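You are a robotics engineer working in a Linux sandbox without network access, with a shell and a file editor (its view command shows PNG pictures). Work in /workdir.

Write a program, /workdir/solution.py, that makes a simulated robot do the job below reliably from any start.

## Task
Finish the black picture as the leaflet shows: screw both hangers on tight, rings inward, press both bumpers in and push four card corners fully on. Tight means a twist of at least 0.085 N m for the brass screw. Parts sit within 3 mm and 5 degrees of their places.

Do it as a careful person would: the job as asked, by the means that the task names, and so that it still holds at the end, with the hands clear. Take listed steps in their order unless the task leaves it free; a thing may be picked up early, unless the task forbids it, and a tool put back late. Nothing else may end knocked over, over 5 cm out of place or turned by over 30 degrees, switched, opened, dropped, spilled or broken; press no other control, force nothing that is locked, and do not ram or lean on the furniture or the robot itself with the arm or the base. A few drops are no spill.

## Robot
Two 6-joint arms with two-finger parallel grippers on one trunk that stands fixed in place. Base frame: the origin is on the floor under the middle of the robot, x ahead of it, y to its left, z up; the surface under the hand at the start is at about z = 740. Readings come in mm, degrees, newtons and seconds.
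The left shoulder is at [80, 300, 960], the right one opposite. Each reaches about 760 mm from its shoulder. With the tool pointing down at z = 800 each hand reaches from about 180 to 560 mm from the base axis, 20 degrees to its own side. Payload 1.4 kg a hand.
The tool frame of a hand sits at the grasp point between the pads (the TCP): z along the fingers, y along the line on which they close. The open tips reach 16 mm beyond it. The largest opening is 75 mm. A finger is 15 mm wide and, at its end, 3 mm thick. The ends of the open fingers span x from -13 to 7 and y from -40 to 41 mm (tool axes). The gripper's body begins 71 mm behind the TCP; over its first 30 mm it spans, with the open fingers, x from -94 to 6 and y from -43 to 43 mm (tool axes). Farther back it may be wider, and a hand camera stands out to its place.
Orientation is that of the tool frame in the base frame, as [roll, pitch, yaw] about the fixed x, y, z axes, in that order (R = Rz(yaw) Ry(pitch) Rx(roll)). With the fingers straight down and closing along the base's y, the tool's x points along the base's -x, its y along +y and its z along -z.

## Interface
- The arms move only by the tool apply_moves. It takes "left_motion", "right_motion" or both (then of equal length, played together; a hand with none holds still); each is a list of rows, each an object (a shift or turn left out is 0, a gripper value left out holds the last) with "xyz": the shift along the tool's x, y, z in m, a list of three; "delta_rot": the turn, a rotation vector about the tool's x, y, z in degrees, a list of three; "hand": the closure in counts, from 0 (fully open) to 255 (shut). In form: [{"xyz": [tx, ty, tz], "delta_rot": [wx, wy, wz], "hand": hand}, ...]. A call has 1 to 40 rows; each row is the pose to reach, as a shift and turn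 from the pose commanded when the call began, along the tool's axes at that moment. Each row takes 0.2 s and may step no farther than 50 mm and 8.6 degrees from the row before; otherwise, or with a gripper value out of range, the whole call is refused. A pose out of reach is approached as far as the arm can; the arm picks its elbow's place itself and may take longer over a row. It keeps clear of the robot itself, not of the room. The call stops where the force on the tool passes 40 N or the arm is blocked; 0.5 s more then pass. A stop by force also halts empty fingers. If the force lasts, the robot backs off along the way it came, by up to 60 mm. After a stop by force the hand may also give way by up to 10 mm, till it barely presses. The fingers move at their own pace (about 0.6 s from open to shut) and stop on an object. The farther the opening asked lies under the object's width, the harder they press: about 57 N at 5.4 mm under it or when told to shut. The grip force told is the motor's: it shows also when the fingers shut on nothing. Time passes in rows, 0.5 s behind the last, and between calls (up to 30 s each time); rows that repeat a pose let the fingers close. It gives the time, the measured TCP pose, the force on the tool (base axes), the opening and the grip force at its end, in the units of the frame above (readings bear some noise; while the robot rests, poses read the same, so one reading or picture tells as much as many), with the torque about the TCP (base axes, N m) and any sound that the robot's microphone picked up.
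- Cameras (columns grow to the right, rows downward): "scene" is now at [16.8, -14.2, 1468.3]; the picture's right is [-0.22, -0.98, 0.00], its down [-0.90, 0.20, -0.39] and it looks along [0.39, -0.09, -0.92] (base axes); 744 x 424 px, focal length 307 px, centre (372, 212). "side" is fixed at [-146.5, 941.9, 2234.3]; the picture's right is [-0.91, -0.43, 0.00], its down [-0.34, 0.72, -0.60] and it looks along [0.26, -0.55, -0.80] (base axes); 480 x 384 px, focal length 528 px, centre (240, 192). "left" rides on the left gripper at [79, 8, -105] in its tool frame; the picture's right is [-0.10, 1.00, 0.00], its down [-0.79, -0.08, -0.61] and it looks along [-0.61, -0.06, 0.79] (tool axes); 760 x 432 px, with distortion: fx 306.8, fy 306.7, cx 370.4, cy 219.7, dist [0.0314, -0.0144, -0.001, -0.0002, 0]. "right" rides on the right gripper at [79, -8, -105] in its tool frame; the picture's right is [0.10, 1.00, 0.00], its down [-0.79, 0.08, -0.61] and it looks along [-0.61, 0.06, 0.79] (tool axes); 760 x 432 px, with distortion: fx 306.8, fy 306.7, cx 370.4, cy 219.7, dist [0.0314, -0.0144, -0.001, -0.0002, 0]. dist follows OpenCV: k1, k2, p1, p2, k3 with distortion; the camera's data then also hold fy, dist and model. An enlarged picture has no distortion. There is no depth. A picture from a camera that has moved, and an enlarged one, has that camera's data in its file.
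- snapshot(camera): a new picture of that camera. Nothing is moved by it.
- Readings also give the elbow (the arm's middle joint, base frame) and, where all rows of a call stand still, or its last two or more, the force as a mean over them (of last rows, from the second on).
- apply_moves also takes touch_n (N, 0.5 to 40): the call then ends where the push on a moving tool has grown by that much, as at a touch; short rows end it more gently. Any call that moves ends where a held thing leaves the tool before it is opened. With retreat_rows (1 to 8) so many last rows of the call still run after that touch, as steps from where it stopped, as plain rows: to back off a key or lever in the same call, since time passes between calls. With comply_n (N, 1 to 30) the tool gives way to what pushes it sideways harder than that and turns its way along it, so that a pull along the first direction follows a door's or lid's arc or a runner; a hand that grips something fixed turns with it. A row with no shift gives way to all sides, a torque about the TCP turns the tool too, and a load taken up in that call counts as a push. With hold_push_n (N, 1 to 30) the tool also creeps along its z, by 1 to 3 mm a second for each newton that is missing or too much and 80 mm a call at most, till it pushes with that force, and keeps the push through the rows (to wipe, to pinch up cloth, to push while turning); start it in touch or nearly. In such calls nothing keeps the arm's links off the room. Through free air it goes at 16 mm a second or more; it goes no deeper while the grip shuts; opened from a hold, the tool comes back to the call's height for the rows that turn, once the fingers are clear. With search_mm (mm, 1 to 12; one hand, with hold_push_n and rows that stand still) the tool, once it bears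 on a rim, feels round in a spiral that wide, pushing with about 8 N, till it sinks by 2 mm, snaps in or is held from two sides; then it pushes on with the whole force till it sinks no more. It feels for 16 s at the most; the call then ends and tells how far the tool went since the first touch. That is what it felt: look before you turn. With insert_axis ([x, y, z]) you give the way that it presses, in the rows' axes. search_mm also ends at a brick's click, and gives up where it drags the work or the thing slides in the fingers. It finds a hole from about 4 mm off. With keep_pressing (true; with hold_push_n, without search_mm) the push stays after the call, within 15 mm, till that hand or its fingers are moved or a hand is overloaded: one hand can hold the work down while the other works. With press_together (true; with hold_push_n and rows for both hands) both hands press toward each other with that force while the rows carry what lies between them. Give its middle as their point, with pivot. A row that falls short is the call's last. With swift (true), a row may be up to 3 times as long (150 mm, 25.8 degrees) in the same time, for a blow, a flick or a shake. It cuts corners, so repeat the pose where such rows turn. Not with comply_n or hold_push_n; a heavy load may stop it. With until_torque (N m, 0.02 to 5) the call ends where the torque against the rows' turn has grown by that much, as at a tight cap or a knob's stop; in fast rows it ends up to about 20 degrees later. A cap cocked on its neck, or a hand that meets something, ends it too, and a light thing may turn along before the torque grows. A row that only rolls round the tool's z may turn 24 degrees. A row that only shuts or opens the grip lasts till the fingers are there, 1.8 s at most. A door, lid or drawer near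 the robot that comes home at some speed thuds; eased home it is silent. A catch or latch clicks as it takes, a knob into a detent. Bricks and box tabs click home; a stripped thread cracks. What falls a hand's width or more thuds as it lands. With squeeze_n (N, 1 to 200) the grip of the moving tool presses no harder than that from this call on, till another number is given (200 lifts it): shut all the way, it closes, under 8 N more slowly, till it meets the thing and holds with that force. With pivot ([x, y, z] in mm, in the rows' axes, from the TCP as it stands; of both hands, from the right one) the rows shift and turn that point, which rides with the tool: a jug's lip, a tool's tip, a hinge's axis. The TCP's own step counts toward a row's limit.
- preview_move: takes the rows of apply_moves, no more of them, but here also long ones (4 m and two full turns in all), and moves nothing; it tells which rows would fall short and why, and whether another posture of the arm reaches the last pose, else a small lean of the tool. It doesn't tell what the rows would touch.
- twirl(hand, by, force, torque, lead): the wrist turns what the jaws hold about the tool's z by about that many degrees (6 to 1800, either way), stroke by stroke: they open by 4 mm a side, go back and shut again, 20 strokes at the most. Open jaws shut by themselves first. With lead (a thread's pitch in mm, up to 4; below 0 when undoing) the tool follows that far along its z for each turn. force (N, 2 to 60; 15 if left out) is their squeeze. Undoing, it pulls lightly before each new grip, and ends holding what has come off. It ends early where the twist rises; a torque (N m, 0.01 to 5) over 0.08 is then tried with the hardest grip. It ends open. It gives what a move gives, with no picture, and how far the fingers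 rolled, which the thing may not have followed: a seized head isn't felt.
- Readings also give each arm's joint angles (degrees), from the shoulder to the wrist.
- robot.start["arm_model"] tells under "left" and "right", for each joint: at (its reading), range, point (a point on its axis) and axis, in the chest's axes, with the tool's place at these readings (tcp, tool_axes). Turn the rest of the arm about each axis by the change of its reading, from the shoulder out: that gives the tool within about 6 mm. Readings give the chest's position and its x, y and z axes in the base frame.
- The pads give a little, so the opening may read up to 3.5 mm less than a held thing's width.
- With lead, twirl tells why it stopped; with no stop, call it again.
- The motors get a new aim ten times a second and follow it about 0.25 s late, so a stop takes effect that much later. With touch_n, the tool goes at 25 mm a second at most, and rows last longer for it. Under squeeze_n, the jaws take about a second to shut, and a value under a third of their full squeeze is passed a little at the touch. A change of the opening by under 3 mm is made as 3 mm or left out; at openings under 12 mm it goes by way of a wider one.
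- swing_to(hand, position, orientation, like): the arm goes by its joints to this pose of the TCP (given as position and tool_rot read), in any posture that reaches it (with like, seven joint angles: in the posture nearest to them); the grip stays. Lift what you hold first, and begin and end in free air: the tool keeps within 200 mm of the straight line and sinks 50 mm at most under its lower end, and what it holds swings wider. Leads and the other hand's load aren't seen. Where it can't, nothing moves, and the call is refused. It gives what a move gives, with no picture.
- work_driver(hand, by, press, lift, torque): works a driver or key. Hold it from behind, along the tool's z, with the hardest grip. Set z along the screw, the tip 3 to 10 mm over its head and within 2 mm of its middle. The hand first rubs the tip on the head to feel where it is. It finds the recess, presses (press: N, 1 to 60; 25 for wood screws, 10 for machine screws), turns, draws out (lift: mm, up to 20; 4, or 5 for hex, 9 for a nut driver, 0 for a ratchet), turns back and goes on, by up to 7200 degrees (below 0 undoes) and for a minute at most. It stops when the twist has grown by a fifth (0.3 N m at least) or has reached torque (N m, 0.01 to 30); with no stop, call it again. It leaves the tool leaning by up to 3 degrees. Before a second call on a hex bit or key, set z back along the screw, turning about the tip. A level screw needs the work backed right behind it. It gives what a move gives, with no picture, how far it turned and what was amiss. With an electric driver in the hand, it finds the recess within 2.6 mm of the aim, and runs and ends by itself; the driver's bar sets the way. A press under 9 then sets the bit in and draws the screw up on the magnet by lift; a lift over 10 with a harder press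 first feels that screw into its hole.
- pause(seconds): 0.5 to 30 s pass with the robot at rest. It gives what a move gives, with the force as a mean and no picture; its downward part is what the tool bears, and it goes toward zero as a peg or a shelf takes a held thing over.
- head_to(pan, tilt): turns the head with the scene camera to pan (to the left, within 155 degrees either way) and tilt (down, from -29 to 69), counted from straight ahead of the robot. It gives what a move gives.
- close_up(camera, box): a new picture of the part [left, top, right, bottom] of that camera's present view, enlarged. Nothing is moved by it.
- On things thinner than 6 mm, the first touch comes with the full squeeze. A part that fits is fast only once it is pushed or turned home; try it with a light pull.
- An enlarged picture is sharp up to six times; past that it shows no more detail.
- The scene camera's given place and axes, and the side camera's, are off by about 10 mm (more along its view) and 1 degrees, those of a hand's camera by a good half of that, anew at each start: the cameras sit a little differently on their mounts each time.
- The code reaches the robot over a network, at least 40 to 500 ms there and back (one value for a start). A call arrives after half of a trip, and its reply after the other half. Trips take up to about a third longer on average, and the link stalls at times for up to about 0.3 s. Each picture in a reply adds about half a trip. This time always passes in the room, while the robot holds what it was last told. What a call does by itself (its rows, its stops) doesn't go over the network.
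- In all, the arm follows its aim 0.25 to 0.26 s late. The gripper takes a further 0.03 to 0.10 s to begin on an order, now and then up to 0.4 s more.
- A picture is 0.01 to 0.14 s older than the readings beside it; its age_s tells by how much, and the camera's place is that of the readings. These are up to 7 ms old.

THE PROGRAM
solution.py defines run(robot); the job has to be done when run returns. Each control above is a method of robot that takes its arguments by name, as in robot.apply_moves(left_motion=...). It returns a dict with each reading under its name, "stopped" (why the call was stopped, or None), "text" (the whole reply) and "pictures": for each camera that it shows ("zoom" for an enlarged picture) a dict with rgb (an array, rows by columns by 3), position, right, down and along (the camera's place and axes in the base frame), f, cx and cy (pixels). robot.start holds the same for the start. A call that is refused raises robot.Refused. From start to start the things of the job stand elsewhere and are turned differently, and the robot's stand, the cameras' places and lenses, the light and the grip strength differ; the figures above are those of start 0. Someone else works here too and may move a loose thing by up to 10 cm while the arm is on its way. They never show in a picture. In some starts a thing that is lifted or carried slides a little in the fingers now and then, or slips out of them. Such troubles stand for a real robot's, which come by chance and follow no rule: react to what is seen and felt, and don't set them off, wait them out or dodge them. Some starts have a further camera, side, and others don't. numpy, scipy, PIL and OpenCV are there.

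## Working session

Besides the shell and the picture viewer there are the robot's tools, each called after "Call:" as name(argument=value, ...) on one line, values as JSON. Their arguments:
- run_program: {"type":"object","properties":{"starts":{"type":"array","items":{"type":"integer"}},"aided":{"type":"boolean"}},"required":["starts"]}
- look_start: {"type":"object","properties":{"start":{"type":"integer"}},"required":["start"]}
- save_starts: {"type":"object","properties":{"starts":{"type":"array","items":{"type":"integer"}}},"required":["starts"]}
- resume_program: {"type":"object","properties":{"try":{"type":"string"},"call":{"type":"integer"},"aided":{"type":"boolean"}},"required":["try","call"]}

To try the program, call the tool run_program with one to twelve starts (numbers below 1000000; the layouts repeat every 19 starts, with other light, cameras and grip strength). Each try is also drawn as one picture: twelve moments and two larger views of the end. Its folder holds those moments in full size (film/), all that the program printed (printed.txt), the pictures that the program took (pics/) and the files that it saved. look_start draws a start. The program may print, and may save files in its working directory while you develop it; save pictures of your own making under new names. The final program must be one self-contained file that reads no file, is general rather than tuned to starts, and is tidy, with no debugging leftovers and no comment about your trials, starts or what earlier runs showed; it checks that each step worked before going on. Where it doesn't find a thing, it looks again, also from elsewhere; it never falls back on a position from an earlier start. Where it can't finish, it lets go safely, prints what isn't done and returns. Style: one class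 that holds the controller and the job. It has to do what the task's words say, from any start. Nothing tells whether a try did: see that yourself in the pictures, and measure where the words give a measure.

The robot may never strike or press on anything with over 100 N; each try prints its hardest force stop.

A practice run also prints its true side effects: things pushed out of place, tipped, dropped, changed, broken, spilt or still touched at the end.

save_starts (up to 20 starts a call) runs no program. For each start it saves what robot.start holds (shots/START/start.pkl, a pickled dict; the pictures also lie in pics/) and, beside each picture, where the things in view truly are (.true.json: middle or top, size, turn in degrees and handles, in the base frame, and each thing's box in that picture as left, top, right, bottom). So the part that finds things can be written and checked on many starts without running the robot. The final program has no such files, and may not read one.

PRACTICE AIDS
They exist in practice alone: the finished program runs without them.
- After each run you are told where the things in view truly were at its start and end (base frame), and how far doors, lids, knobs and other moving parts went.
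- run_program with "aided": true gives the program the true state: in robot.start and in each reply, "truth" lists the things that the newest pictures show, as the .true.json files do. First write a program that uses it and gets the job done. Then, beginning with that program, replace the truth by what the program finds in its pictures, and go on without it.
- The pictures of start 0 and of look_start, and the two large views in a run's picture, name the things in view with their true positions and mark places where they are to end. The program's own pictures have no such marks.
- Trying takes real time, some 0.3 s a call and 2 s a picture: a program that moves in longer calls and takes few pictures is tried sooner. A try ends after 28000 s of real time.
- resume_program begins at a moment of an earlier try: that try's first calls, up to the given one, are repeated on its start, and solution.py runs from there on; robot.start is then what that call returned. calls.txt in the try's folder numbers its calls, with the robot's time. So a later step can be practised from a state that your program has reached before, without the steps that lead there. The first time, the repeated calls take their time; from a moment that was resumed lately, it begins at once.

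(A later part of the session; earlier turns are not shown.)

Call:
run_program(starts=[64,66,68,69,70,71,72,73,74,75,76,82], aided=true)

```text
start 64: the program ran to its end; ended at 48 s after 14 calls; force stops 0; side effects: none; picture: runs/044_start64/film.png
truly, at the start (base frame, mm): corner protector middle [444.0, 352.0, 754.0], turned 171.0 degrees; corner protector middle [428.0, 254.0, 754.0], turned 171.0 degrees; corner protector middle [543.0, 236.0, 754.0], turned 171.0 degrees; corner protector middle [558.0, 334.0, 754.0], turned 171.0 degrees; strap hanger middle [518.0, -380.0, 762.0], turned -85.0 degrees; strap hanger middle [371.0, -273.0, 762.0], turned 164.0 degrees; brass screw middle [586.0, -251.0, 759.0], turned -40.0 degrees; wall bumper middle [369.0, -366.0, 759.0], turned 49.0 degrees; brass screw middle [451.0, -370.0, 759.0], turned -9.0 degrees; wall bumper middle [517.0, -266.0, 759.0], turned -170.0 degrees; corner board middle [493.0, 294.0, 745.0], turned -99.0 degrees; electric cross screwdriver middle [580.0, -360.0, 910.0], turned -90.0 degrees; way bar (green end pushed in: it drives in; red: o middle [575.0, -360.0, 859.0], slid to 5.0 (shut -5.0, open 5.0); hanger board middle [495.0, -331.0, 748.0], turned -90.0 degrees; electric cross screwdriver shaft middle [580.0, -360.0, 806.0], turned to -0.0 degrees (shut 0.0, open 360.0); black picture frame middle [500.0, -16.0, 813.0], turned -90.0 degrees
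truly, at the end (base frame, mm): corner protector middle [444.0, 352.0, 754.0], turned 171.0 degrees; corner protector middle [428.0, 254.0, 754.0], turned 171.0 degrees; corner protector middle [543.0, 236.0, 754.0], turned 171.0 degrees; corner protector middle [558.0, 334.0, 754.0], turned 171.0 degrees; strap hanger middle [518.0, -380.0, 762.0], turned -85.0 degrees; strap hanger middle [371.0, -273.0, 762.0], turned 164.0 degrees; brass screw middle [586.0, -251.0, 759.0], turned -40.0 degrees; wall bumper middle [369.0, -366.0, 759.0], turned 49.0 degrees; brass screw middle [451.0, -370.0, 759.0], turned -9.0 degrees; wall bumper middle [517.0, -266.0, 759.0], turned -170.0 degrees
truly, parts that move: way bar (green end pushed in: it drives in; red: o slides from -5 (shut) to 5 (open) mm: 5 at the start, 5 to 5 on the way, 5 at the end; electric cross screwdriver shaft turns from 0 (shut) to 360 (open) degrees: -0 at the start, -0 to -0 on the way, -0 at the end
EXC

start 66: the program ran to its end; ended at 56 s after 21 calls; force stops 0; side effects: none; picture: runs/044_start66/film.png
truly, at the start (base frame, mm): corner protector middle [458.0, 307.0, 754.0], turned 173.0 degrees; corner protector middle [446.0, 208.0, 754.0], turned 173.0 degrees; corner protector middle [561.0, 194.0, 754.0], turned 173.0 degrees; corner protector middle [573.0, 293.0, 754.0], turned 173.0 degrees; strap hanger middle [444.0, -359.0, 762.0], turned -37.0 degrees; strap hanger middle [427.0, -434.0, 762.0], turned -56.0 degrees; brass screw middle [596.0, -284.0, 759.0], turned 158.0 degrees; wall bumper middle [603.0, -333.0, 759.0], turned 106.0 degrees; brass screw middle [389.0, -341.0, 759.0], turned 162.0 degrees; wall bumper middle [387.0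, -304.0, 759.0], turned -77.0 degrees; corner board middle [510.0, 251.0, 745.0], turned -97.0 degrees; electric cross screwdriver middle [573.0, -418.0, 910.0], turned -91.0 degrees; way bar (green end pushed in: it drives in; red: o middle [568.0, -418.0, 859.0], slid to 5.0 (shut -5.0, open 5.0); hanger board middle [489.0, -388.0, 748.0], turned -91.0 degrees; electric cross screwdriver shaft middle [573.0, -419.0, 806.0], turned to -0.0 degrees (shut 0.0, open 360.0); tool block middle [573.0, -419.0, 786.0], turned -91.0 degrees
truly, at the end (base frame, mm): corner protector middle [458.0, 307.0, 754.0], turned 173.0 degrees; corner protector middle [446.0, 208.0, 754.0], turned 173.0 degrees; corner protector middle [561.0, 194.0, 754.0], turned 173.0 degrees; corner protector middle [573.0, 293.0, 754.0], turned 173.0 degrees; strap hanger middle [444.0, -359.0, 762.0], turned -37.0 degrees; strap hanger middle [427.0, -434.0, 762.0], turned -56.0 degrees; brass screw middle [596.0, -284.0, 759.0], turned 158.0 degrees; wall bumper middle [603.0, -333.0, 759.0], turned 106.0 degrees; brass screw middle [389.0, -341.0, 759.0], turned 162.0 degrees; wall bumper middle [387.0, -304.0, 759.0], turned -77.0 degrees; hanger board middle [489.0, -388.0, 748.0], turned -91.0 degrees; electric cross screwdriver middle [573.0, -418.0, 910.0], turned -91.0 degrees
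truly, parts that move: way bar (green end pushed in: it drives in; red: o slides from -5 (shut) to 5 (open) mm: 5 at the start, 5 to 5 on the way, 5 at the end; electric cross screwdriver shaft turns from 0 (shut) to 360 (open) degrees: -0 at the start, -0 to -0 on the way, -0 at the end
EXC

start 68: the program ran to its end; ended at 53 s after 14 calls; force stops 0; side effects: none; picture: runs/044_start68/film.png
truly, at the start (base frame, mm): corner protector middle [345.0, 296.0, 754.0], turned -177.0 degrees; corner protector middle [351.0, 197.0, 754.0], turned -177.0 degrees; corner protector middle [466.0, 203.0, 754.0], turned -177.0 degrees; corner protector middle [461.0, 303.0, 754.0], turned -177.0 degrees; strap hanger middle [246.0, -437.0, 751.0], turned 1.0 degrees; strap hanger middle [340.0, -392.0, 762.0], turned 107.0 degrees; brass screw middle [440.0, -496.0, 759.0], turned -157.0 degrees; wall bumper middle [283.0, -327.0, 759.0], turned 4.0 degrees; brass screw middle [274.0, -375.0, 759.0], turned 72.0 degrees; wall bumper middle [302.0, -278.0, 759.0], turned 47.0 degrees; electric cross screwdriver middle [476.0, -422.0, 910.0], turned -92.0 degrees; way bar (green end pushed in: it drives in; red: o middle [472.0, -422.0, 859.0], slid to 5.0 (shut -5.0, open 5.0); corner board middle [406.0, 250.0, 745.0], turned -87.0 degrees; black picture frame middle [400.0, -66.0, 813.0], turned -90.0 degrees; hanger board middle [393.0, -390.0, 748.0], turned -92.0 degrees; electric cross screwdriver shaft middle [477.0, -422.0, 806.0], turned to -0.0 degrees (shut 0.0, open 360.0)
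truly, at the end (base frame, mm): corner protector middle [345.0, 296.0, 754.0], turned -177.0 degrees; corner protector middle [351.0, 197.0, 754.0], turned -177.0 degrees; corner protector middle [466.0, 203.0, 754.0], turned -177.0 degrees; corner protector middle [461.0, 303.0, 754.0], turned -177.0 degrees; strap hanger middle [246.0, -437.0, 751.0], turned 1.0 degrees; strap hanger middle [340.0, -392.0, 762.0], turned 107.0 degrees; brass screw middle [440.0, -496.0, 759.0], turned -157.0 degrees; wall bumper middle [283.0, -327.0, 759.0], turned 4.0 degrees; brass screw middle [274.0, -375.0, 759.0], turned 72.0 degrees; wall bumper middle [302.0, -278.0, 759.0], turned 47.0 degrees; electric cross screwdriver middle [476.0, -422.0, 910.0], turned -92.0 degrees; way bar (green end pushed in: it drives in; red: o middle [472.0, -422.0, 859.0], slid to 5.0 (shut -5.0, open 5.0); hanger board middle [393.0, -390.0, 748.0], turned -92.0 degrees; tool block middle [477.0, -423.0, 786.0], turned -92.0 degrees; corner board middle [406.0, 250.0, 745.0], turned -87.0 degrees
truly, parts that move: way bar (green end pushed in: it drives in; red: o slides from -5 (shut) to 5 (open) mm: 5 at the start, 5 to 5 on the way, 5 at the end; electric cross screwdriver shaft turns from 0 (shut) to 360 (open) degrees: -0 at the start, -0 to -0 on the way, -0 at the end
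EXC

start 69: the program ran to its end; ended at 67 s after 26 calls; force stops 0; side effects: none; picture: runs/044_start69/film.png
truly, at the start (base frame, mm): corner protector middle [343.0, 294.0, 754.0], turned 174.0 degrees; corner protector middle [333.0, 194.0, 754.0], turned 174.0 degrees; corner protector middle [448.0, 182.0, 754.0], turned 174.0 degrees; corner protector middle [458.0, 282.0, 754.0], turned 174.0 degrees; strap hanger middle [238.0, -404.0, 751.0], turned 81.0 degrees; strap hanger middle [309.0, -445.0, 762.0], turned 104.0 degrees; brass screw middle [347.0, -461.0, 759.0], turned -130.0 degrees; wall bumper middle [353.0, -419.0, 759.0], turned -36.0 degrees; brass screw middle [439.0, -331.0, 759.0], turned 93.0 degrees; wall bumper middle [413.0, -517.0, 748.0], turned -47.0 degrees; electric cross screwdriver middle [480.0, -410.0, 910.0], turned -90.0 degrees; way bar (green end pushed in: it drives in; red: o middle [475.0, -410.0, 859.0], slid to 5.0 (shut -5.0, open 5.0); corner board middle [396.0, 238.0, 745.0], turned -96.0 degrees; black picture frame middle [400.0, -66.0, 813.0], turned -90.0 degrees; hanger board middle [395.0, -381.0, 748.0], turned -90.0 degrees; tool block middle [480.0, -411.0, 786.0], turned -90.0 degrees
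truly, at the end (base frame, mm): corner protector middle [343.0, 294.0, 754.0], turned 174.0 degrees; corner protector middle [333.0, 194.0, 754.0], turned 174.0 degrees; corner protector middle [448.0, 182.0, 754.0], turned 174.0 degrees; corner protector middle [458.0, 282.0, 754.0], turned 174.0 degrees; strap hanger middle [238.0, -404.0, 751.0], turned 81.0 degrees; strap hanger middle [309.0, -445.0, 762.0], turned 104.0 degrees; brass screw middle [347.0, -461.0, 759.0], turned -130.0 degrees; wall bumper middle [353.0, -419.0, 759.0], turned -36.0 degrees; brass screw middle [439.0, -331.0, 759.0], turned 93.0 degrees; wall bumper middle [413.0, -517.0, 748.0], turned -47.0 degrees; electric cross screwdriver middle [480.0, -410.0, 910.0], turned -90.0 degrees; way bar (green end pushed in: it drives in; red: o middle [475.0, -410.0, 859.0], slid to 5.0 (shut -5.0, open 5.0); hanger board middle [395.0, -381.0, 748.0], turned -90.0 degrees; tool block middle [480.0, -411.0, 786.0], turned -90.0 degrees; corner board middle [396.0, 238.0, 745.0], turned -96.0 degrees
truly, parts that move: way bar (green end pushed in: it drives in; red: o slides from -5 (shut) to 5 (open) mm: 5 at the start, 5 to 5 on the way, 5 at the end; electric cross screwdriver shaft turns from 0 (shut) to 360 (open) degrees: -0 at the start, -0 to -0 on the way, -0 at the end
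EXC

start 70: the program ran to its end; ended at 19 s after 26 calls; force stops 0; side effects: none; picture: runs/044_start70/film.png
truly, at the start (base frame, mm): corner protector middle [327.0, 182.0, 754.0], turned -175.0 degrees; corner protector middle [336.0, 82.0, 754.0], turned -175.0 degrees; corner protector middle [451.0, 93.0, 754.0], turned -175.0 degrees; corner protector middle [442.0, 192.0, 754.0], turned -175.0 degrees; strap hanger middle [318.0, -468.0, 762.0], turned 34.0 degrees; strap hanger middle [513.0, -421.0, 762.0], turned -16.0 degrees; brass screw middle [292.0, -417.0, 759.0], turned -151.0 degrees; wall bumper middle [260.0, -451.0, 748.0], turned 76.0 degrees; brass screw middle [449.0, -433.0, 759.0], turned 23.0 degrees; wall bumper middle [335.0, -366.0, 748.0], turned 67.0 degrees; electric cross screwdriver middle [487.0, -509.0, 910.0], turned -88.0 degrees; way bar (green end pushed in: it drives in; red: o middle [482.0, -509.0, 859.0], slid to 5.0 (shut -5.0, open 5.0); hanger board middle [401.0, -482.0, 748.0], turned -88.0 degrees; corner board middle [389.0, 137.0, 745.0], turned -85.0 degrees; black picture frame middle [400.0, -166.0, 813.0], turned -90.0 degrees; tool block middle [487.0, -510.0, 786.0], turned -88.0 degrees
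truly, at the end (base frame, mm): corner protector middle [327.0, 182.0, 754.0], turned -175.0 degrees; corner protector middle [336.0, 82.0, 754.0], turned -175.0 degrees; corner protector middle [451.0, 93.0, 754.0], turned -175.0 degrees; corner protector middle [442.0, 192.0, 754.0], turned -175.0 degrees; strap hanger middle [318.0, -468.0, 762.0], turned 34.0 degrees; strap hanger middle [513.0, -421.0, 762.0], turned -16.0 degrees; brass screw middle [292.0, -417.0, 759.0], turned -151.0 degrees; wall bumper middle [260.0, -451.0, 748.0], turned 76.0 degrees; brass screw middle [449.0, -433.0, 759.0], turned 23.0 degrees; wall bumper middle [335.0, -366.0, 748.0], turned 67.0 degrees; electric cross screwdriver middle [487.0, -509.0, 910.0], turned -88.0 degrees; hanger board middle [401.0, -482.0, 748.0], turned -88.0 degrees; way bar (green end pushed in: it drives in; red: o middle [482.0, -509.0, 859.0], slid to 5.0 (shut -5.0, open 5.0); electric cross screwdriver shaft middle [487.0, -510.0, 806.0], turned to -0.0 degrees (shut 0.0, open 360.0); tool block middle [487.0, -510.0, 786.0], turned -88.0 degrees; black picture frame middle [400.0, -166.0, 813.0], turned -90.0 degrees
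truly, parts that move: way bar (green end pushed in: it drives in; red: o slides from -5 (shut) to 5 (open) mm: 5 at the start, 5 to 5 on the way, 5 at the end; electric cross screwdriver shaft turns from 0 (shut) to 360 (open) degrees: -0 at the start, -0 to -0 on the way, -0 at the end
EXC

start 71: the program ran to its end; ended at 23 s after 11 calls; force stops 0; side effects: none; picture: runs/044_start71/film.png
truly, at the start (base frame, mm): corner protector middle [359.0, 337.0, 754.0], turned -177.0 degrees; corner protector middle [364.0, 237.0, 754.0], turned -177.0 degrees; corner protector middle [480.0, 243.0, 754.0], turned -177.0 degrees; corner protector middle [475.0, 343.0, 754.0], turned -177.0 degrees; strap hanger middle [323.0, -346.0, 762.0], turned -15.0 degrees; strap hanger middle [377.0, -356.0, 762.0], turned -176.0 degrees; brass screw middle [465.0, -250.0, 759.0], turned -142.0 degrees; wall bumper middle [480.0, -346.0, 759.0], turned -104.0 degrees; brass screw middle [492.0, -298.0, 759.0], turned 115.0 degrees; wall bumper middle [433.0, -258.0, 759.0], turned -103.0 degrees; electric cross screwdriver middle [539.0, -376.0, 910.0], turned -91.0 degrees; corner board middle [420.0, 290.0, 745.0], turned -87.0 degrees; hanger board middle [455.0, -346.0, 748.0], turned -91.0 degrees; black picture frame middle [450.0, -16.0, 813.0], turned -90.0 degrees; tool block middle [539.0, -377.0, 786.0], turned -91.0 degrees; picture cradle middle [450.0, -16.0, 777.0], turned -90.0 degrees
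truly, at the end (base frame, mm): corner protector middle [359.0, 337.0, 754.0], turned -177.0 degrees; corner protector middle [364.0, 237.0, 754.0], turned -177.0 degrees; corner protector middle [480.0, 243.0, 754.0], turned -177.0 degrees; corner protector middle [475.0, 343.0, 754.0], turned -177.0 degrees; strap hanger middle [323.0, -346.0, 762.0], turned -15.0 degrees; strap hanger middle [377.0, -356.0, 762.0], turned -176.0 degrees; brass screw middle [465.0, -250.0, 759.0], turned -142.0 degrees; wall bumper middle [480.0, -346.0, 759.0], turned -104.0 degrees; brass screw middle [492.0, -298.0, 759.0], turned 115.0 degrees; wall bumper middle [433.0, -258.0, 759.0], turned -103.0 degrees; electric cross screwdriver middle [539.0, -376.0, 910.0], turned -91.0 degrees; hanger board middle [455.0, -346.0, 748.0], turned -91.0 degrees; corner board middle [420.0, 290.0, 745.0], turned -87.0 degrees
truly, parts that move: way bar (green end pushed in: it drives in; red: o slides from -5 (shut) to 5 (open) mm: 5 at the start, 5 to 5 on the way, 5 at the end
EXC

start 72: the program ran to its end; ended at 42 s after 14 calls; force stops 0; side effects: none; picture: runs/044_start72/film.png
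truly, at the start (base frame, mm): corner protector middle [433.0, 243.0, 754.0], turned -176.0 degrees; corner protector middle [440.0, 143.0, 754.0], turned -176.0 degrees; corner protector middle [556.0, 151.0, 754.0], turned -176.0 degrees; corner protector middle [549.0, 251.0, 754.0], turned -176.0 degrees; strap hanger middle [345.0, -409.0, 751.0], turned -126.0 degrees; strap hanger middle [344.0, -470.0, 751.0], turned 161.0 degrees; brass screw middle [603.0, -324.0, 759.0], turned 179.0 degrees; wall bumper middle [543.0, -377.0, 759.0], turned -121.0 degrees; brass screw middle [609.0, -382.0, 759.0], turned 0.0 degrees; wall bumper middle [435.0, -520.0, 759.0], turned 11.0 degrees; corner board middle [494.0, 197.0, 745.0], turned -86.0 degrees; electric cross screwdriver middle [580.0, -460.0, 910.0], turned -90.0 degrees; way bar (green end pushed in: it drives in; red: o middle [575.0, -460.0, 859.0], slid to 5.0 (shut -5.0, open 5.0); hanger board middle [495.0, -431.0, 748.0], turned -90.0 degrees; electric cross screwdriver shaft middle [580.0, -461.0, 806.0], turned to -0.0 degrees (shut 0.0, open 360.0); tool block middle [580.0, -461.0, 786.0], turned -90.0 degrees
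truly, at the end (base frame, mm): corner protector middle [433.0, 243.0, 754.0], turned -176.0 degrees; corner protector middle [440.0, 143.0, 754.0], turned -176.0 degrees; corner protector middle [556.0, 151.0, 754.0], turned -176.0 degrees; corner protector middle [549.0, 251.0, 754.0], turned -176.0 degrees; strap hanger middle [345.0, -409.0, 751.0], turned -126.0 degrees; strap hanger middle [344.0, -470.0, 751.0], turned 161.0 degrees; brass screw middle [603.0, -324.0, 759.0], turned 179.0 degrees; wall bumper middle [543.0, -377.0, 759.0], turned -121.0 degrees; brass screw middle [609.0, -382.0, 759.0], turned 0.0 degrees; wall bumper middle [435.0, -520.0, 759.0], turned 11.0 degrees; hanger board middle [495.0, -431.0, 748.0], turned -90.0 degrees
truly, parts that move: way bar (green end pushed in: it drives in; red: o slides from -5 (shut) to 5 (open) mm: 5 at the start, 5 to 5 on the way, 5 at the end; electric cross screwdriver shaft turns from 0 (shut) to 360 (open) degrees: -0 at the start, -0 to -0 on the way, -0 at the end
EXC

start 73: the program ran to its end; ended at 68 s after 17 calls; force stops 0; side effects: none; picture: runs/044_start73/film.png
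truly, at the start (base frame, mm): corner protector middle [317.0, 339.0, 754.0], turned -178.0 degrees; corner protector middle [321.0, 239.0, 754.0], turned -178.0 degrees; corner protector middle [437.0, 244.0, 754.0], turned -178.0 degrees; corner protector middle [433.0, 344.0, 754.0], turned -178.0 degrees; strap hanger middle [336.0, -332.0, 762.0], turned -147.0 degrees; strap hanger middle [239.0, -348.0, 751.0], turned -80.0 degrees; brass screw middle [276.0, -263.0, 759.0], turned -114.0 degrees; wall bumper middle [273.0, -300.0, 759.0], turned 82.0 degrees; brass screw middle [281.0, -332.0, 759.0], turned 164.0 degrees; wall bumper middle [340.0, -197.0, 748.0], turned -4.0 degrees; electric cross screwdriver middle [480.0, -360.0, 910.0], turned -90.0 degrees; corner board middle [377.0, 291.0, 745.0], turned -88.0 degrees; black picture frame middle [400.0, -16.0, 813.0], turned -90.0 degrees; way bar (green end pushed in: it drives in; red: o middle [475.0, -360.0, 859.0], slid to 5.0 (shut -5.0, open 5.0); hanger board middle [395.0, -331.0, 748.0], turned -90.0 degrees; picture cradle middle [400.0, -16.0, 777.0], turned -90.0 degrees
truly, at the end (base frame, mm): corner protector middle [317.0, 339.0, 754.0], turned -178.0 degrees; corner protector middle [321.0, 239.0, 754.0], turned -178.0 degrees; corner protector middle [437.0, 244.0, 754.0], turned -178.0 degrees; corner protector middle [433.0, 344.0, 754.0], turned -178.0 degrees; strap hanger middle [336.0, -332.0, 762.0], turned -147.0 degrees; strap hanger middle [239.0, -348.0, 751.0], turned -80.0 degrees; brass screw middle [276.0, -263.0, 759.0], turned -114.0 degrees; wall bumper middle [273.0, -300.0, 759.0], turned 82.0 degrees; brass screw middle [281.0, -332.0, 759.0], turned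 164.0 degrees; wall bumper middle [340.0, -197.0, 748.0], turned -4.0 degrees; electric cross screwdriver middle [480.0, -360.0, 910.0], turned -90.0 degrees; hanger board middle [395.0, -331.0, 748.0], turned -90.0 degrees; corner board middle [377.0, 291.0, 745.0], turned -88.0 degrees; tool block middle [480.0, -361.0, 786.0], turned -90.0 degrees
truly, parts that move: way bar (green end pushed in: it drives in; red: o slides from -5 (shut) to 5 (open) mm: 5 at the start, 5 to 5 on the way, 5 at the end; electric cross screwdriver shaft turns from 0 (shut) to 360 (open) degrees: -0 at the start, -0 to -0 on the way, -0 at the end
EXC

start 74: the program ran to its end; ended at 34 s after 12 calls; force stops 0; side effects: none; picture: runs/044_start74/film.png
truly, at the start (base frame, mm): corner protector middle [330.0, 392.0, 754.0], turned -179.0 degrees; corner protector middle [331.0, 292.0, 754.0], turned -179.0 degrees; corner protector middle [447.0, 293.0, 754.0], turned -179.0 degrees; corner protector middle [446.0, 393.0, 754.0], turned -179.0 degrees; strap hanger middle [272.0, -317.0, 762.0], turned 84.0 degrees; strap hanger middle [279.0, -255.0, 762.0], turned 144.0 degrees; brass screw middle [330.0, -361.0, 759.0], turned 78.0 degrees; wall bumper middle [321.0, -328.0, 759.0], turned -51.0 degrees; brass screw middle [331.0, -269.0, 759.0], turned -55.0 degrees; wall bumper middle [516.0, -202.0, 759.0], turned -24.0 degrees; black picture frame middle [400.0, 34.0, 813.0], turned -90.0 degrees; electric cross screwdriver middle [482.0, -311.0, 910.0], turned -90.0 degrees; way bar (green end pushed in: it drives in; red: o middle [477.0, -311.0, 859.0], slid to 5.0 (shut -5.0, open 5.0); picture cradle middle [400.0, 34.0, 777.0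], turned -90.0 degrees; hanger board middle [397.0, -282.0, 748.0], turned -90.0 degrees; electric cross screwdriver shaft middle [482.0, -312.0, 806.0], turned to -0.0 degrees (shut 0.0, open 360.0)
truly, at the end (base frame, mm): corner protector middle [330.0, 392.0, 754.0], turned -179.0 degrees; corner protector middle [331.0, 292.0, 754.0], turned -179.0 degrees; corner protector middle [447.0, 293.0, 754.0], turned -179.0 degrees; corner protector middle [446.0, 393.0, 754.0], turned -179.0 degrees; strap hanger middle [272.0, -317.0, 762.0], turned 84.0 degrees; strap hanger middle [279.0, -255.0, 762.0], turned 144.0 degrees; brass screw middle [330.0, -361.0, 759.0], turned 78.0 degrees; wall bumper middle [321.0, -328.0, 759.0], turned -51.0 degrees; brass screw middle [331.0, -269.0, 759.0], turned -55.0 degrees; wall bumper middle [516.0, -202.0, 759.0], turned -24.0 degrees; electric cross screwdriver middle [482.0, -311.0, 910.0], turned -90.0 degrees; corner board middle [389.0, 342.0, 745.0], turned -89.0 degrees; way bar (green end pushed in: it drives in; red: o middle [477.0, -311.0, 859.0], slid to 5.0 (shut -5.0, open 5.0); hanger board middle [397.0, -282.0, 748.0], turned -90.0 degrees; electric cross screwdriver shaft middle [482.0, -312.0, 806.0], turned to -0.0 degrees (shut 0.0, open 360.0); tool block middle [482.0, -312.0, 786.0], turned -90.0 degrees
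truly, parts that move: way bar (green end pushed in: it drives in; red: o slides from -5 (shut) to 5 (open) mm: 5 at the start, 5 to 5 on the way, 5 at the end; electric cross screwdriver shaft turns from 0 (shut) to 360 (open) degrees: -0 at the start, -0 to -0 on the way, -0 at the end
EXC

start 75: the program ran to its end; ended at 106 s after 20 calls; force stops 0; side effects: none; picture: runs/044_start75/film.png
truly, at the start (base frame, mm): corner protector middle [287.0, 284.0, 754.0], turned 180.0 degrees; corner protector middle [286.0, 184.0, 754.0], turned 180.0 degrees; corner protector middle [402.0, 183.0, 754.0], turned 180.0 degrees; corner protector middle [403.0, 283.0, 754.0], turned 180.0 degrees; strap hanger middle [298.0, -334.0, 762.0], turned 71.0 degrees; strap hanger middle [200.0, -422.0, 751.0], turned 135.0 degrees; brass screw middle [293.0, -262.0, 748.0], turned -116.0 degrees; wall bumper middle [216.0, -364.0, 759.0], turned -85.0 degrees; brass screw middle [371.0, -352.0, 759.0], turned 44.0 degrees; black picture frame middle [350.0, -66.0, 813.0], turned -90.0 degrees; electric cross screwdriver middle [430.0, -410.0, 910.0], turned -90.0 degrees; corner board middle [344.0, 233.0, 745.0], turned -90.0 degrees; picture cradle middle [350.0, -66.0, 777.0], turned -90.0 degrees; way bar (green end pushed in: it drives in; red: o middle [425.0, -410.0, 859.0], slid to 5.0 (shut -5.0, open 5.0); hanger board middle [345.0, -381.0, 748.0], turned -90.0 degrees; electric cross screwdriver shaft middle [430.0, -411.0, 806.0], turned to -0.0 degrees (shut 0.0, open 360.0)
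truly, at the end (base frame, mm): corner protector middle [287.0, 284.0, 754.0], turned 180.0 degrees; corner protector middle [286.0, 184.0, 754.0], turned 180.0 degrees; corner protector middle [402.0, 183.0, 754.0], turned 180.0 degrees; corner protector middle [403.0, 283.0, 754.0], turned 180.0 degrees; strap hanger middle [298.0, -334.0, 762.0], turned 71.0 degrees; strap hanger middle [200.0, -422.0, 751.0], turned 135.0 degrees; brass screw middle [293.0, -262.0, 748.0], turned -116.0 degrees; wall bumper middle [216.0, -364.0, 759.0], turned -85.0 degrees; brass screw middle [371.0, -352.0, 759.0], turned 44.0 degrees; wall bumper middle [204.0, -306.0, 747.0], turned -90.0 degrees; electric cross screwdriver middle [430.0, -410.0, 910.0], turned -90.0 degrees; way bar (green end pushed in: it drives in; red: o middle [425.0, -410.0, 859.0], slid to 5.0 (shut -5.0, open 5.0); hanger board middle [345.0, -381.0, 748.0], turned -90.0 degrees; tool block middle [430.0, -411.0, 786.0], turned -90.0 degrees; corner board middle [344.0, 233.0, 745.0], turned -90.0 degrees
truly, parts that move: way bar (green end pushed in: it drives in; red: o slides from -5 (shut) to 5 (open) mm: 5 at the start, 5 to 5 on the way, 5 at the end; electric cross screwdriver shaft turns from 0 (shut) to 360 (open) degrees: -0 at the start, -0 to -0 on the way, -0 at the end
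EXC

start 76: the program ran to its end; ended at 24 s after 12 calls; force stops 0; side effects: none; picture: runs/044_start76/film.png
truly, at the start (base frame, mm): corner protector middle [275.0, 308.0, 754.0], turned 175.0 degrees; corner protector middle [267.0, 208.0, 754.0], turned 175.0 degrees; corner protector middle [382.0, 199.0, 754.0], turned 175.0 degrees; corner protector middle [390.0, 298.0, 754.0], turned 175.0 degrees; strap hanger middle [227.0, -336.0, 762.0], turned 23.0 degrees; strap hanger middle [274.0, -434.0, 762.0], turned 14.0 degrees; brass screw middle [311.0, -306.0, 759.0], turned 37.0 degrees; wall bumper middle [441.0, -325.0, 759.0], turned -62.0 degrees; brass screw middle [408.0, -333.0, 759.0], turned 83.0 degrees; wall bumper middle [249.0, -518.0, 748.0], turned -101.0 degrees; electric cross screwdriver middle [430.0, -410.0, 910.0], turned -90.0 degrees; way bar (green end pushed in: it drives in; red: o middle [425.0, -410.0, 859.0], slid to 5.0 (shut -5.0, open 5.0); black picture frame middle [350.0, -66.0, 813.0], turned -90.0 degrees; corner board middle [329.0, 253.0, 745.0], turned -95.0 degrees; electric cross screwdriver shaft middle [430.0, -411.0, 806.0], turned to -0.0 degrees (shut 0.0, open 360.0); picture cradle middle [350.0, -66.0, 777.0], turned -90.0 degrees
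truly, at the end (base frame, mm): corner protector middle [275.0, 308.0, 754.0], turned 175.0 degrees; corner protector middle [267.0, 208.0, 754.0], turned 175.0 degrees; corner protector middle [382.0, 199.0, 754.0], turned 175.0 degrees; corner protector middle [390.0, 298.0, 754.0], turned 175.0 degrees; strap hanger middle [227.0, -336.0, 762.0], turned 23.0 degrees; strap hanger middle [274.0, -434.0, 762.0], turned 14.0 degrees; brass screw middle [311.0, -306.0, 759.0], turned 37.0 degrees; wall bumper middle [441.0, -325.0, 759.0], turned -62.0 degrees; brass screw middle [408.0, -333.0, 759.0], turned 83.0 degrees; wall bumper middle [249.0, -518.0, 748.0], turned -101.0 degrees; electric cross screwdriver middle [430.0, -410.0, 910.0], turned -90.0 degrees; way bar (green end pushed in: it drives in; red: o middle [425.0, -410.0, 859.0], slid to 5.0 (shut -5.0, open 5.0); hanger board middle [345.0, -381.0, 748.0], turned -90.0 degrees; corner board middle [329.0, 253.0, 745.0], turned -95.0 degrees; tool block middle [430.0, -411.0, 786.0], turned -90.0 degrees
truly, parts that move: way bar (green end pushed in: it drives in; red: o slides from -5 (shut) to 5 (open) mm: 5 at the start, 5 to 5 on the way, 5 at the end; electric cross screwdriver shaft turns from 0 (shut) to 360 (open) degrees: -0 at the start, -0 to -0 on the way, -0 at the end
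EXC

start 82: the program ran to its end; ended at 110 s after 20 calls; force stops 0; side effects: none; picture: runs/044_start82/film.png
truly, at the start (base frame, mm): corner protector middle [301.0, 246.0, 754.0], turned -179.0 degrees; corner protector middle [303.0, 146.0, 754.0], turned -179.0 degrees; corner protector middle [419.0, 149.0, 754.0], turned -179.0 degrees; corner protector middle [416.0, 249.0, 754.0], turned -179.0 degrees; strap hanger middle [254.0, -409.0, 762.0], turned 90.0 degrees; strap hanger middle [193.0, -391.0, 751.0], turned -180.0 degrees; brass screw middle [347.0, -548.0, 748.0], turned 61.0 degrees; brass screw middle [368.0, -375.0, 759.0], turned 164.0 degrees; wall bumper middle [397.0, -343.0, 759.0], turned -171.0 degrees; electric cross screwdriver middle [430.0, -460.0, 910.0], turned -90.0 degrees; way bar (green end pushed in: it drives in; red: o middle [425.0, -460.0, 859.0], slid to 5.0 (shut -5.0, open 5.0); electric cross screwdriver shaft middle [430.0, -461.0, 806.0], turned to -0.0 degrees (shut 0.0, open 360.0); hanger board middle [345.0, -431.0, 748.0], turned -90.0 degrees; tool block middle [430.0, -461.0, 786.0], turned -90.0 degrees; corner board middle [360.0, 197.0, 745.0], turned -89.0 degrees; black picture frame middle [350.0, -116.0, 813.0], turned -90.0 degrees
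truly, at the end (base frame, mm): corner protector middle [301.0, 246.0, 754.0], turned -179.0 degrees; corner protector middle [303.0, 146.0, 754.0], turned -179.0 degrees; corner protector middle [419.0, 149.0, 754.0], turned -179.0 degrees; corner protector middle [416.0, 249.0, 754.0], turned -179.0 degrees; strap hanger middle [254.0, -409.0, 762.0], turned 90.0 degrees; strap hanger middle [193.0, -391.0, 751.0], turned -180.0 degrees; brass screw middle [347.0, -548.0, 748.0], turned 61.0 degrees; wall bumper middle [202.0, -462.0, 748.0], turned -49.0 degrees; wall bumper middle [397.0, -343.0, 759.0], turned -171.0 degrees; electric cross screwdriver middle [430.0, -460.0, 910.0], turned -90.0 degrees; way bar (green end pushed in: it drives in; red: o middle [425.0, -460.0, 859.0], slid to 5.0 (shut -5.0, open 5.0); hanger board middle [345.0, -431.0, 748.0], turned -90.0 degrees; electric cross screwdriver shaft middle [430.0, -461.0, 806.0], turned to -0.0 degrees (shut 0.0, open 360.0); tool block middle [430.0, -461.0, 786.0], turned -90.0 degrees; black picture frame middle [350.0, -116.0, 813.0], turned -90.0 degrees; corner board middle [360.0, 197.0, 745.0], turned -89.0 degrees
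truly, parts that move: way bar (green end pushed in: it drives in; red: o slides from -5 (shut) to 5 (open) mm: 5 at the start, 5 to 5 on the way, 5 at the end; electric cross screwdriver shaft turns from 0 (shut) to 360 (open) degrees: -0 at the start, -0 to -0 on the way, -0 at the end
```

```bash
cd /workdir; grep -hE "SURVEY|RESULT|board|Error" runs/044_*/out.txt | head -60; tail -n 15 runs/044_start64/out.txt; cat dev/surv.py; wc -l src/*.py
```

```text
   board 0.83 1.0 750.6 [ 4.52  1.63 -0.45  0.08  0.01 -0.01]
   board 0.94 1.0 750.5 [ 0.01  1.47 -0.49  0.15 -0.04  0.17]
SURVEY True 0.9 0.87 0.77
ValueError: matmul: Input operand 0 does not have enough dimensions (has 0, gufunc core with signature (n?,k),(k,m?)->(n?,m?) requires 1)
   board 0.8 1.0 750.7 [ 5.76 -0.74 -0.27  0.09  0.02 -0.91]
   board 0.92 1.0 750.0 [ 0.77  0.22 -1.04  0.03 -0.09 -1.1 ]
SURVEY True 0.93 0.88 0.68
ValueError: matmul: Input operand 0 does not have enough dimensions (has 0, gufunc core with signature (n?,k),(k,m?)->(n?,m?) requires 1)
   board 0.76 1.0 750.6 [ 2.94  0.48 -0.43  0.11 -0.01 -1.66]
   board 0.89 1.0 749.5 [ 0.01 -0.12 -1.47 -0.19 -0.1   0.23]
SURVEY True 0.92 0.78 0.75
ValueError: matmul: Input operand 0 does not have enough dimensions (has 0, gufunc core with signature (n?,k),(k,m?)->(n?,m?) requires 1)
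   board 0.83 1.0 750.6 [ 1.31 -2.46 -0.39  0.04  0.02 -0.02]
   board 0.17 1.0 750.9 [13.96 31.53 -0.08  0.    0.01  6.9 ]
   board 0.24 1.0 750.8 [ -4.5  135.91  -0.21  -0.     0.01  25.2 ]
   board 0.81 1.0 750.6 [ 1.24 -2.4  -0.36  0.05  0.    0.01]
   board 0.93 1.0 749.8 [ 1.67 -0.51 -1.2  -0.07 -0.13  0.03]
SURVEY True 0.93 0.79 0.67
ValueError: matmul: Input operand 0 does not have enough dimensions (has 0, gufunc core with signature (n?,k),(k,m?)->(n?,m?) requires 1)
   board 0.8 1.0 750.8 [ 4.25  0.37 -0.2   0.06  0.03  1.7 ]
   board 0.12 1.0 750.9 [ 4.86 44.92 -0.08 -0.02 -0.01  3.33]
   board 0.17 1.0 750.9 [-103.57   53.06   -0.1    -0.02    0.01   22.41]
   board 0.81 1.0 750.7 [ 4.44  0.31 -0.26  0.03  0.02  1.7 ]
   board 0.12 1.0 751.2 [-15.04  39.12   0.18  -0.01  -0.02  -0.7 ]
   board 0.23 1.0 751.0 [202.26  94.25  -0.01  -0.03  -0.01  -5.11]
   board 0.81 1.0 750.5 [ 4.45  0.07 -0.5   0.06 -0.    1.7 ]
   board 0.13 1.0 750.9 [-32.93  -6.24  -0.1    0.    -0.01   3.68]
   board 0.22 1.0 750.9 [-50.78 162.49  -0.13   0.     0.01  22.68]
   board 0.8 1.0 750.6 [ 4.54  0.07 -0.39  0.07  0.01  1.72]
   board 0.12 1.0 750.9 [-27.82   3.46  -0.13   0.01   0.03   6.8 ]
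   board 0.43 1.0 751.1 [-119.75   11.83    0.08    0.01    0.06   30.86]
    ok=job.survey();print('SURVEY',ok,round(job.leaflet.score,2),round(job.driver.score,2),round(job.block.score,2))
AttributeError: 'PictureFitter' object has no attribute 'driver'. Did you mean: 'drive'?
   board 0.84 1.0 750.8 [ 4.42 -0.84 -0.19  0.07  0.01 -0.97]
   board 0.9 1.0 749.7 [ 2.79  1.26 -1.27 -0.06 -0.08  0.02]
SURVEY True 0.9 0.86 0.71
ValueError: matmul: Input operand 0 does not have enough dimensions (has 0, gufunc core with signature (n?,k),(k,m?)->(n?,m?) requires 1)
   board 0.8 1.0 750.6 [ 4.41 -2.39 -0.38  0.06  0.02 -0.  ]
   board 0.91 1.0 749.7 [ 1.43  0.97 -1.34 -0.15 -0.05  0.98]
SURVEY True 0.91 0.89 0.75
ValueError: matmul: Input operand 0 does not have enough dimensions (has 0, gufunc core with signature (n?,k),(k,m?)->(n?,m?) requires 1)
   board 0.81 1.0 751.0 [ 3.98 -2.26 -0.03  0.05  0.04  0.  ]
   board 0.91 1.0 749.4 [ 0.85  3.11 -1.59 -0.11 -0.1  -0.6 ]
SURVEY True 0.91 0.85 0.65
ValueError: matmul: Input operand 0 does not have enough dimensions (has 0, gufunc core with signature (n?,k),(k,m?)->(n?,m?) requires 1)
   board 0.78 1.0 750.6 [ 3.55  0.03 -0.39  0.06  0.03  0.17]
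   board 0.94 1.0 749.9 [ 2.62  0.13 -1.05  0.01 -0.05  0.73]
SURVEY True 0.92 0.84 0.74
ValueError: matmul: Input operand 0 does not have enough dimensions (has 0, gufunc core with signature (n?,k),(k,m?)->(n?,m?) requires 1)
   board 0.8 1.0 750.5 [ 2.09 -2.37 -0.49  0.06  0.01 -0.01]
   board 0.93 1.0 749.5 [-0.16 -0.59 -1.45 -0.13 -0.13 -0.51]
SURVEY True 0.91 0.84 0.71
ValueError: matmul: Input operand 0 does not have enough dimensions (has 0, gufunc core with signature (n?,k),(k,m?)->(n?,m?) requires 1)
   board 0.78 1.0 750.6 [ 1.42 -2.21 -0.42  0.08  0.04 -0.01]
   board 0.93 0.93 749.9 [ 0.54 -0.84 -1.07 -0.08 -0.12  1.38]
SURVEY True 0.94 0.81 0.71
ValueError: matmul: Input operand 0 does not have enough dimensions (has 0, gufunc core with signature (n?,k),(k,m?)->(n?,m?) requires 1)
   board 0.82 1.0 750.8 [ 4.41 -2.1  -0.22  0.07  0.02 -0.01]
   board 0.82 1.0 750.1 [ 0.6   0.46 -0.94 -0.06 -0.06 -1.61]
SURVEY True 0.94 0.78 0.68
   spot corner [541.5  228.38 750.41] 1.0 0.8 v 10
   spot corner [426.62 244.9  750.43] 1.0 0.8 v 10
   spot corner [552.28 327.6  751.3 ] 1.0 0.63 v 10
   spot corner [440.91 343.94 750.51] 1.0 0.79 v 10
   spot corner [555.83 327.44 750.5 ] 1.0 0.81 v 10
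== checkpoint  call 14 t=5.8
Traceback (most recent call last):
  File "solution.py", line 2401, in run
    try: experiment(spy)
         ~~~~~~~~~~^^^^^
  File "solution.py", line 2475, in experiment
    c=carry(F@inverse(job.picture)@p.pose,MID[p.model.name]);t=min((t for t in T0.values() if t['name']==NAMES[p.model.name]),key=lambda t:norm(t['centre']-c))
            ~^~~~~~~~~~~~~~~~~~~~~
ValueError: matmul: Input operand 0 does not have enough dimensions (has 0, gufunc core with signature (n?,k),(k,m?)->(n?,m?) requires 1)
wall 191.51611018180847 cpu 44.952759533 views 11
def experiment(robot):
    job=PictureFitter(robot);T0={(t['name'],tuple(t['centre'])):t for t in robot.things}
    ok=job.survey();print('SURVEY',ok,round(job.leaflet.score,2),round(job.driver.score,2),round(job.block.score,2))
    job.look();T0.update({(t['name'],tuple(t['centre'])):t for t in robot.things});F=frame_of(job)
    job.list_parts();job.scan(job.kind(HANGER,SCREW,BUMPER));job.scan(job.kind(CORNER));checkpoint(job)
    o=[]
    for p in job.parts:
        if p.pose is None: o.append(p.name+' NONE');continue
        c=carry(F@inverse(job.picture)@p.pose,MID[p.model.name]);t=min((t for t in T0.values() if t['name']==NAMES[p.model.name]),key=lambda t:norm(t['centre']-c))
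        tilt=np.degrees(np.arccos(np.clip(p.pose[2,2],-1,1)))+90*(p.model is CORNER)
        if norm(t['centre']-c)>4 or abs(tilt-t['tilt'])>20: o.append(f"{p.name} {c-t['centre']} {tilt:.0f}/{t['tilt']}")
    print('RESULT',o,len(VIEWS))
   185 src/a_geom.py
   178 src/b_shapes.py
   298 src/c_vision.py
   299 src/d_motion.py
   104 src/e_look.py
   122 src/f_survey.py
   101 src/g_plan.py
   302 src/h_handle.py
   146 src/i_find.py
   178 src/j_driver.py
   298 src/k_job.py
   149 src/l_whole.py
     4 src/z_run.py
  2364 total
```

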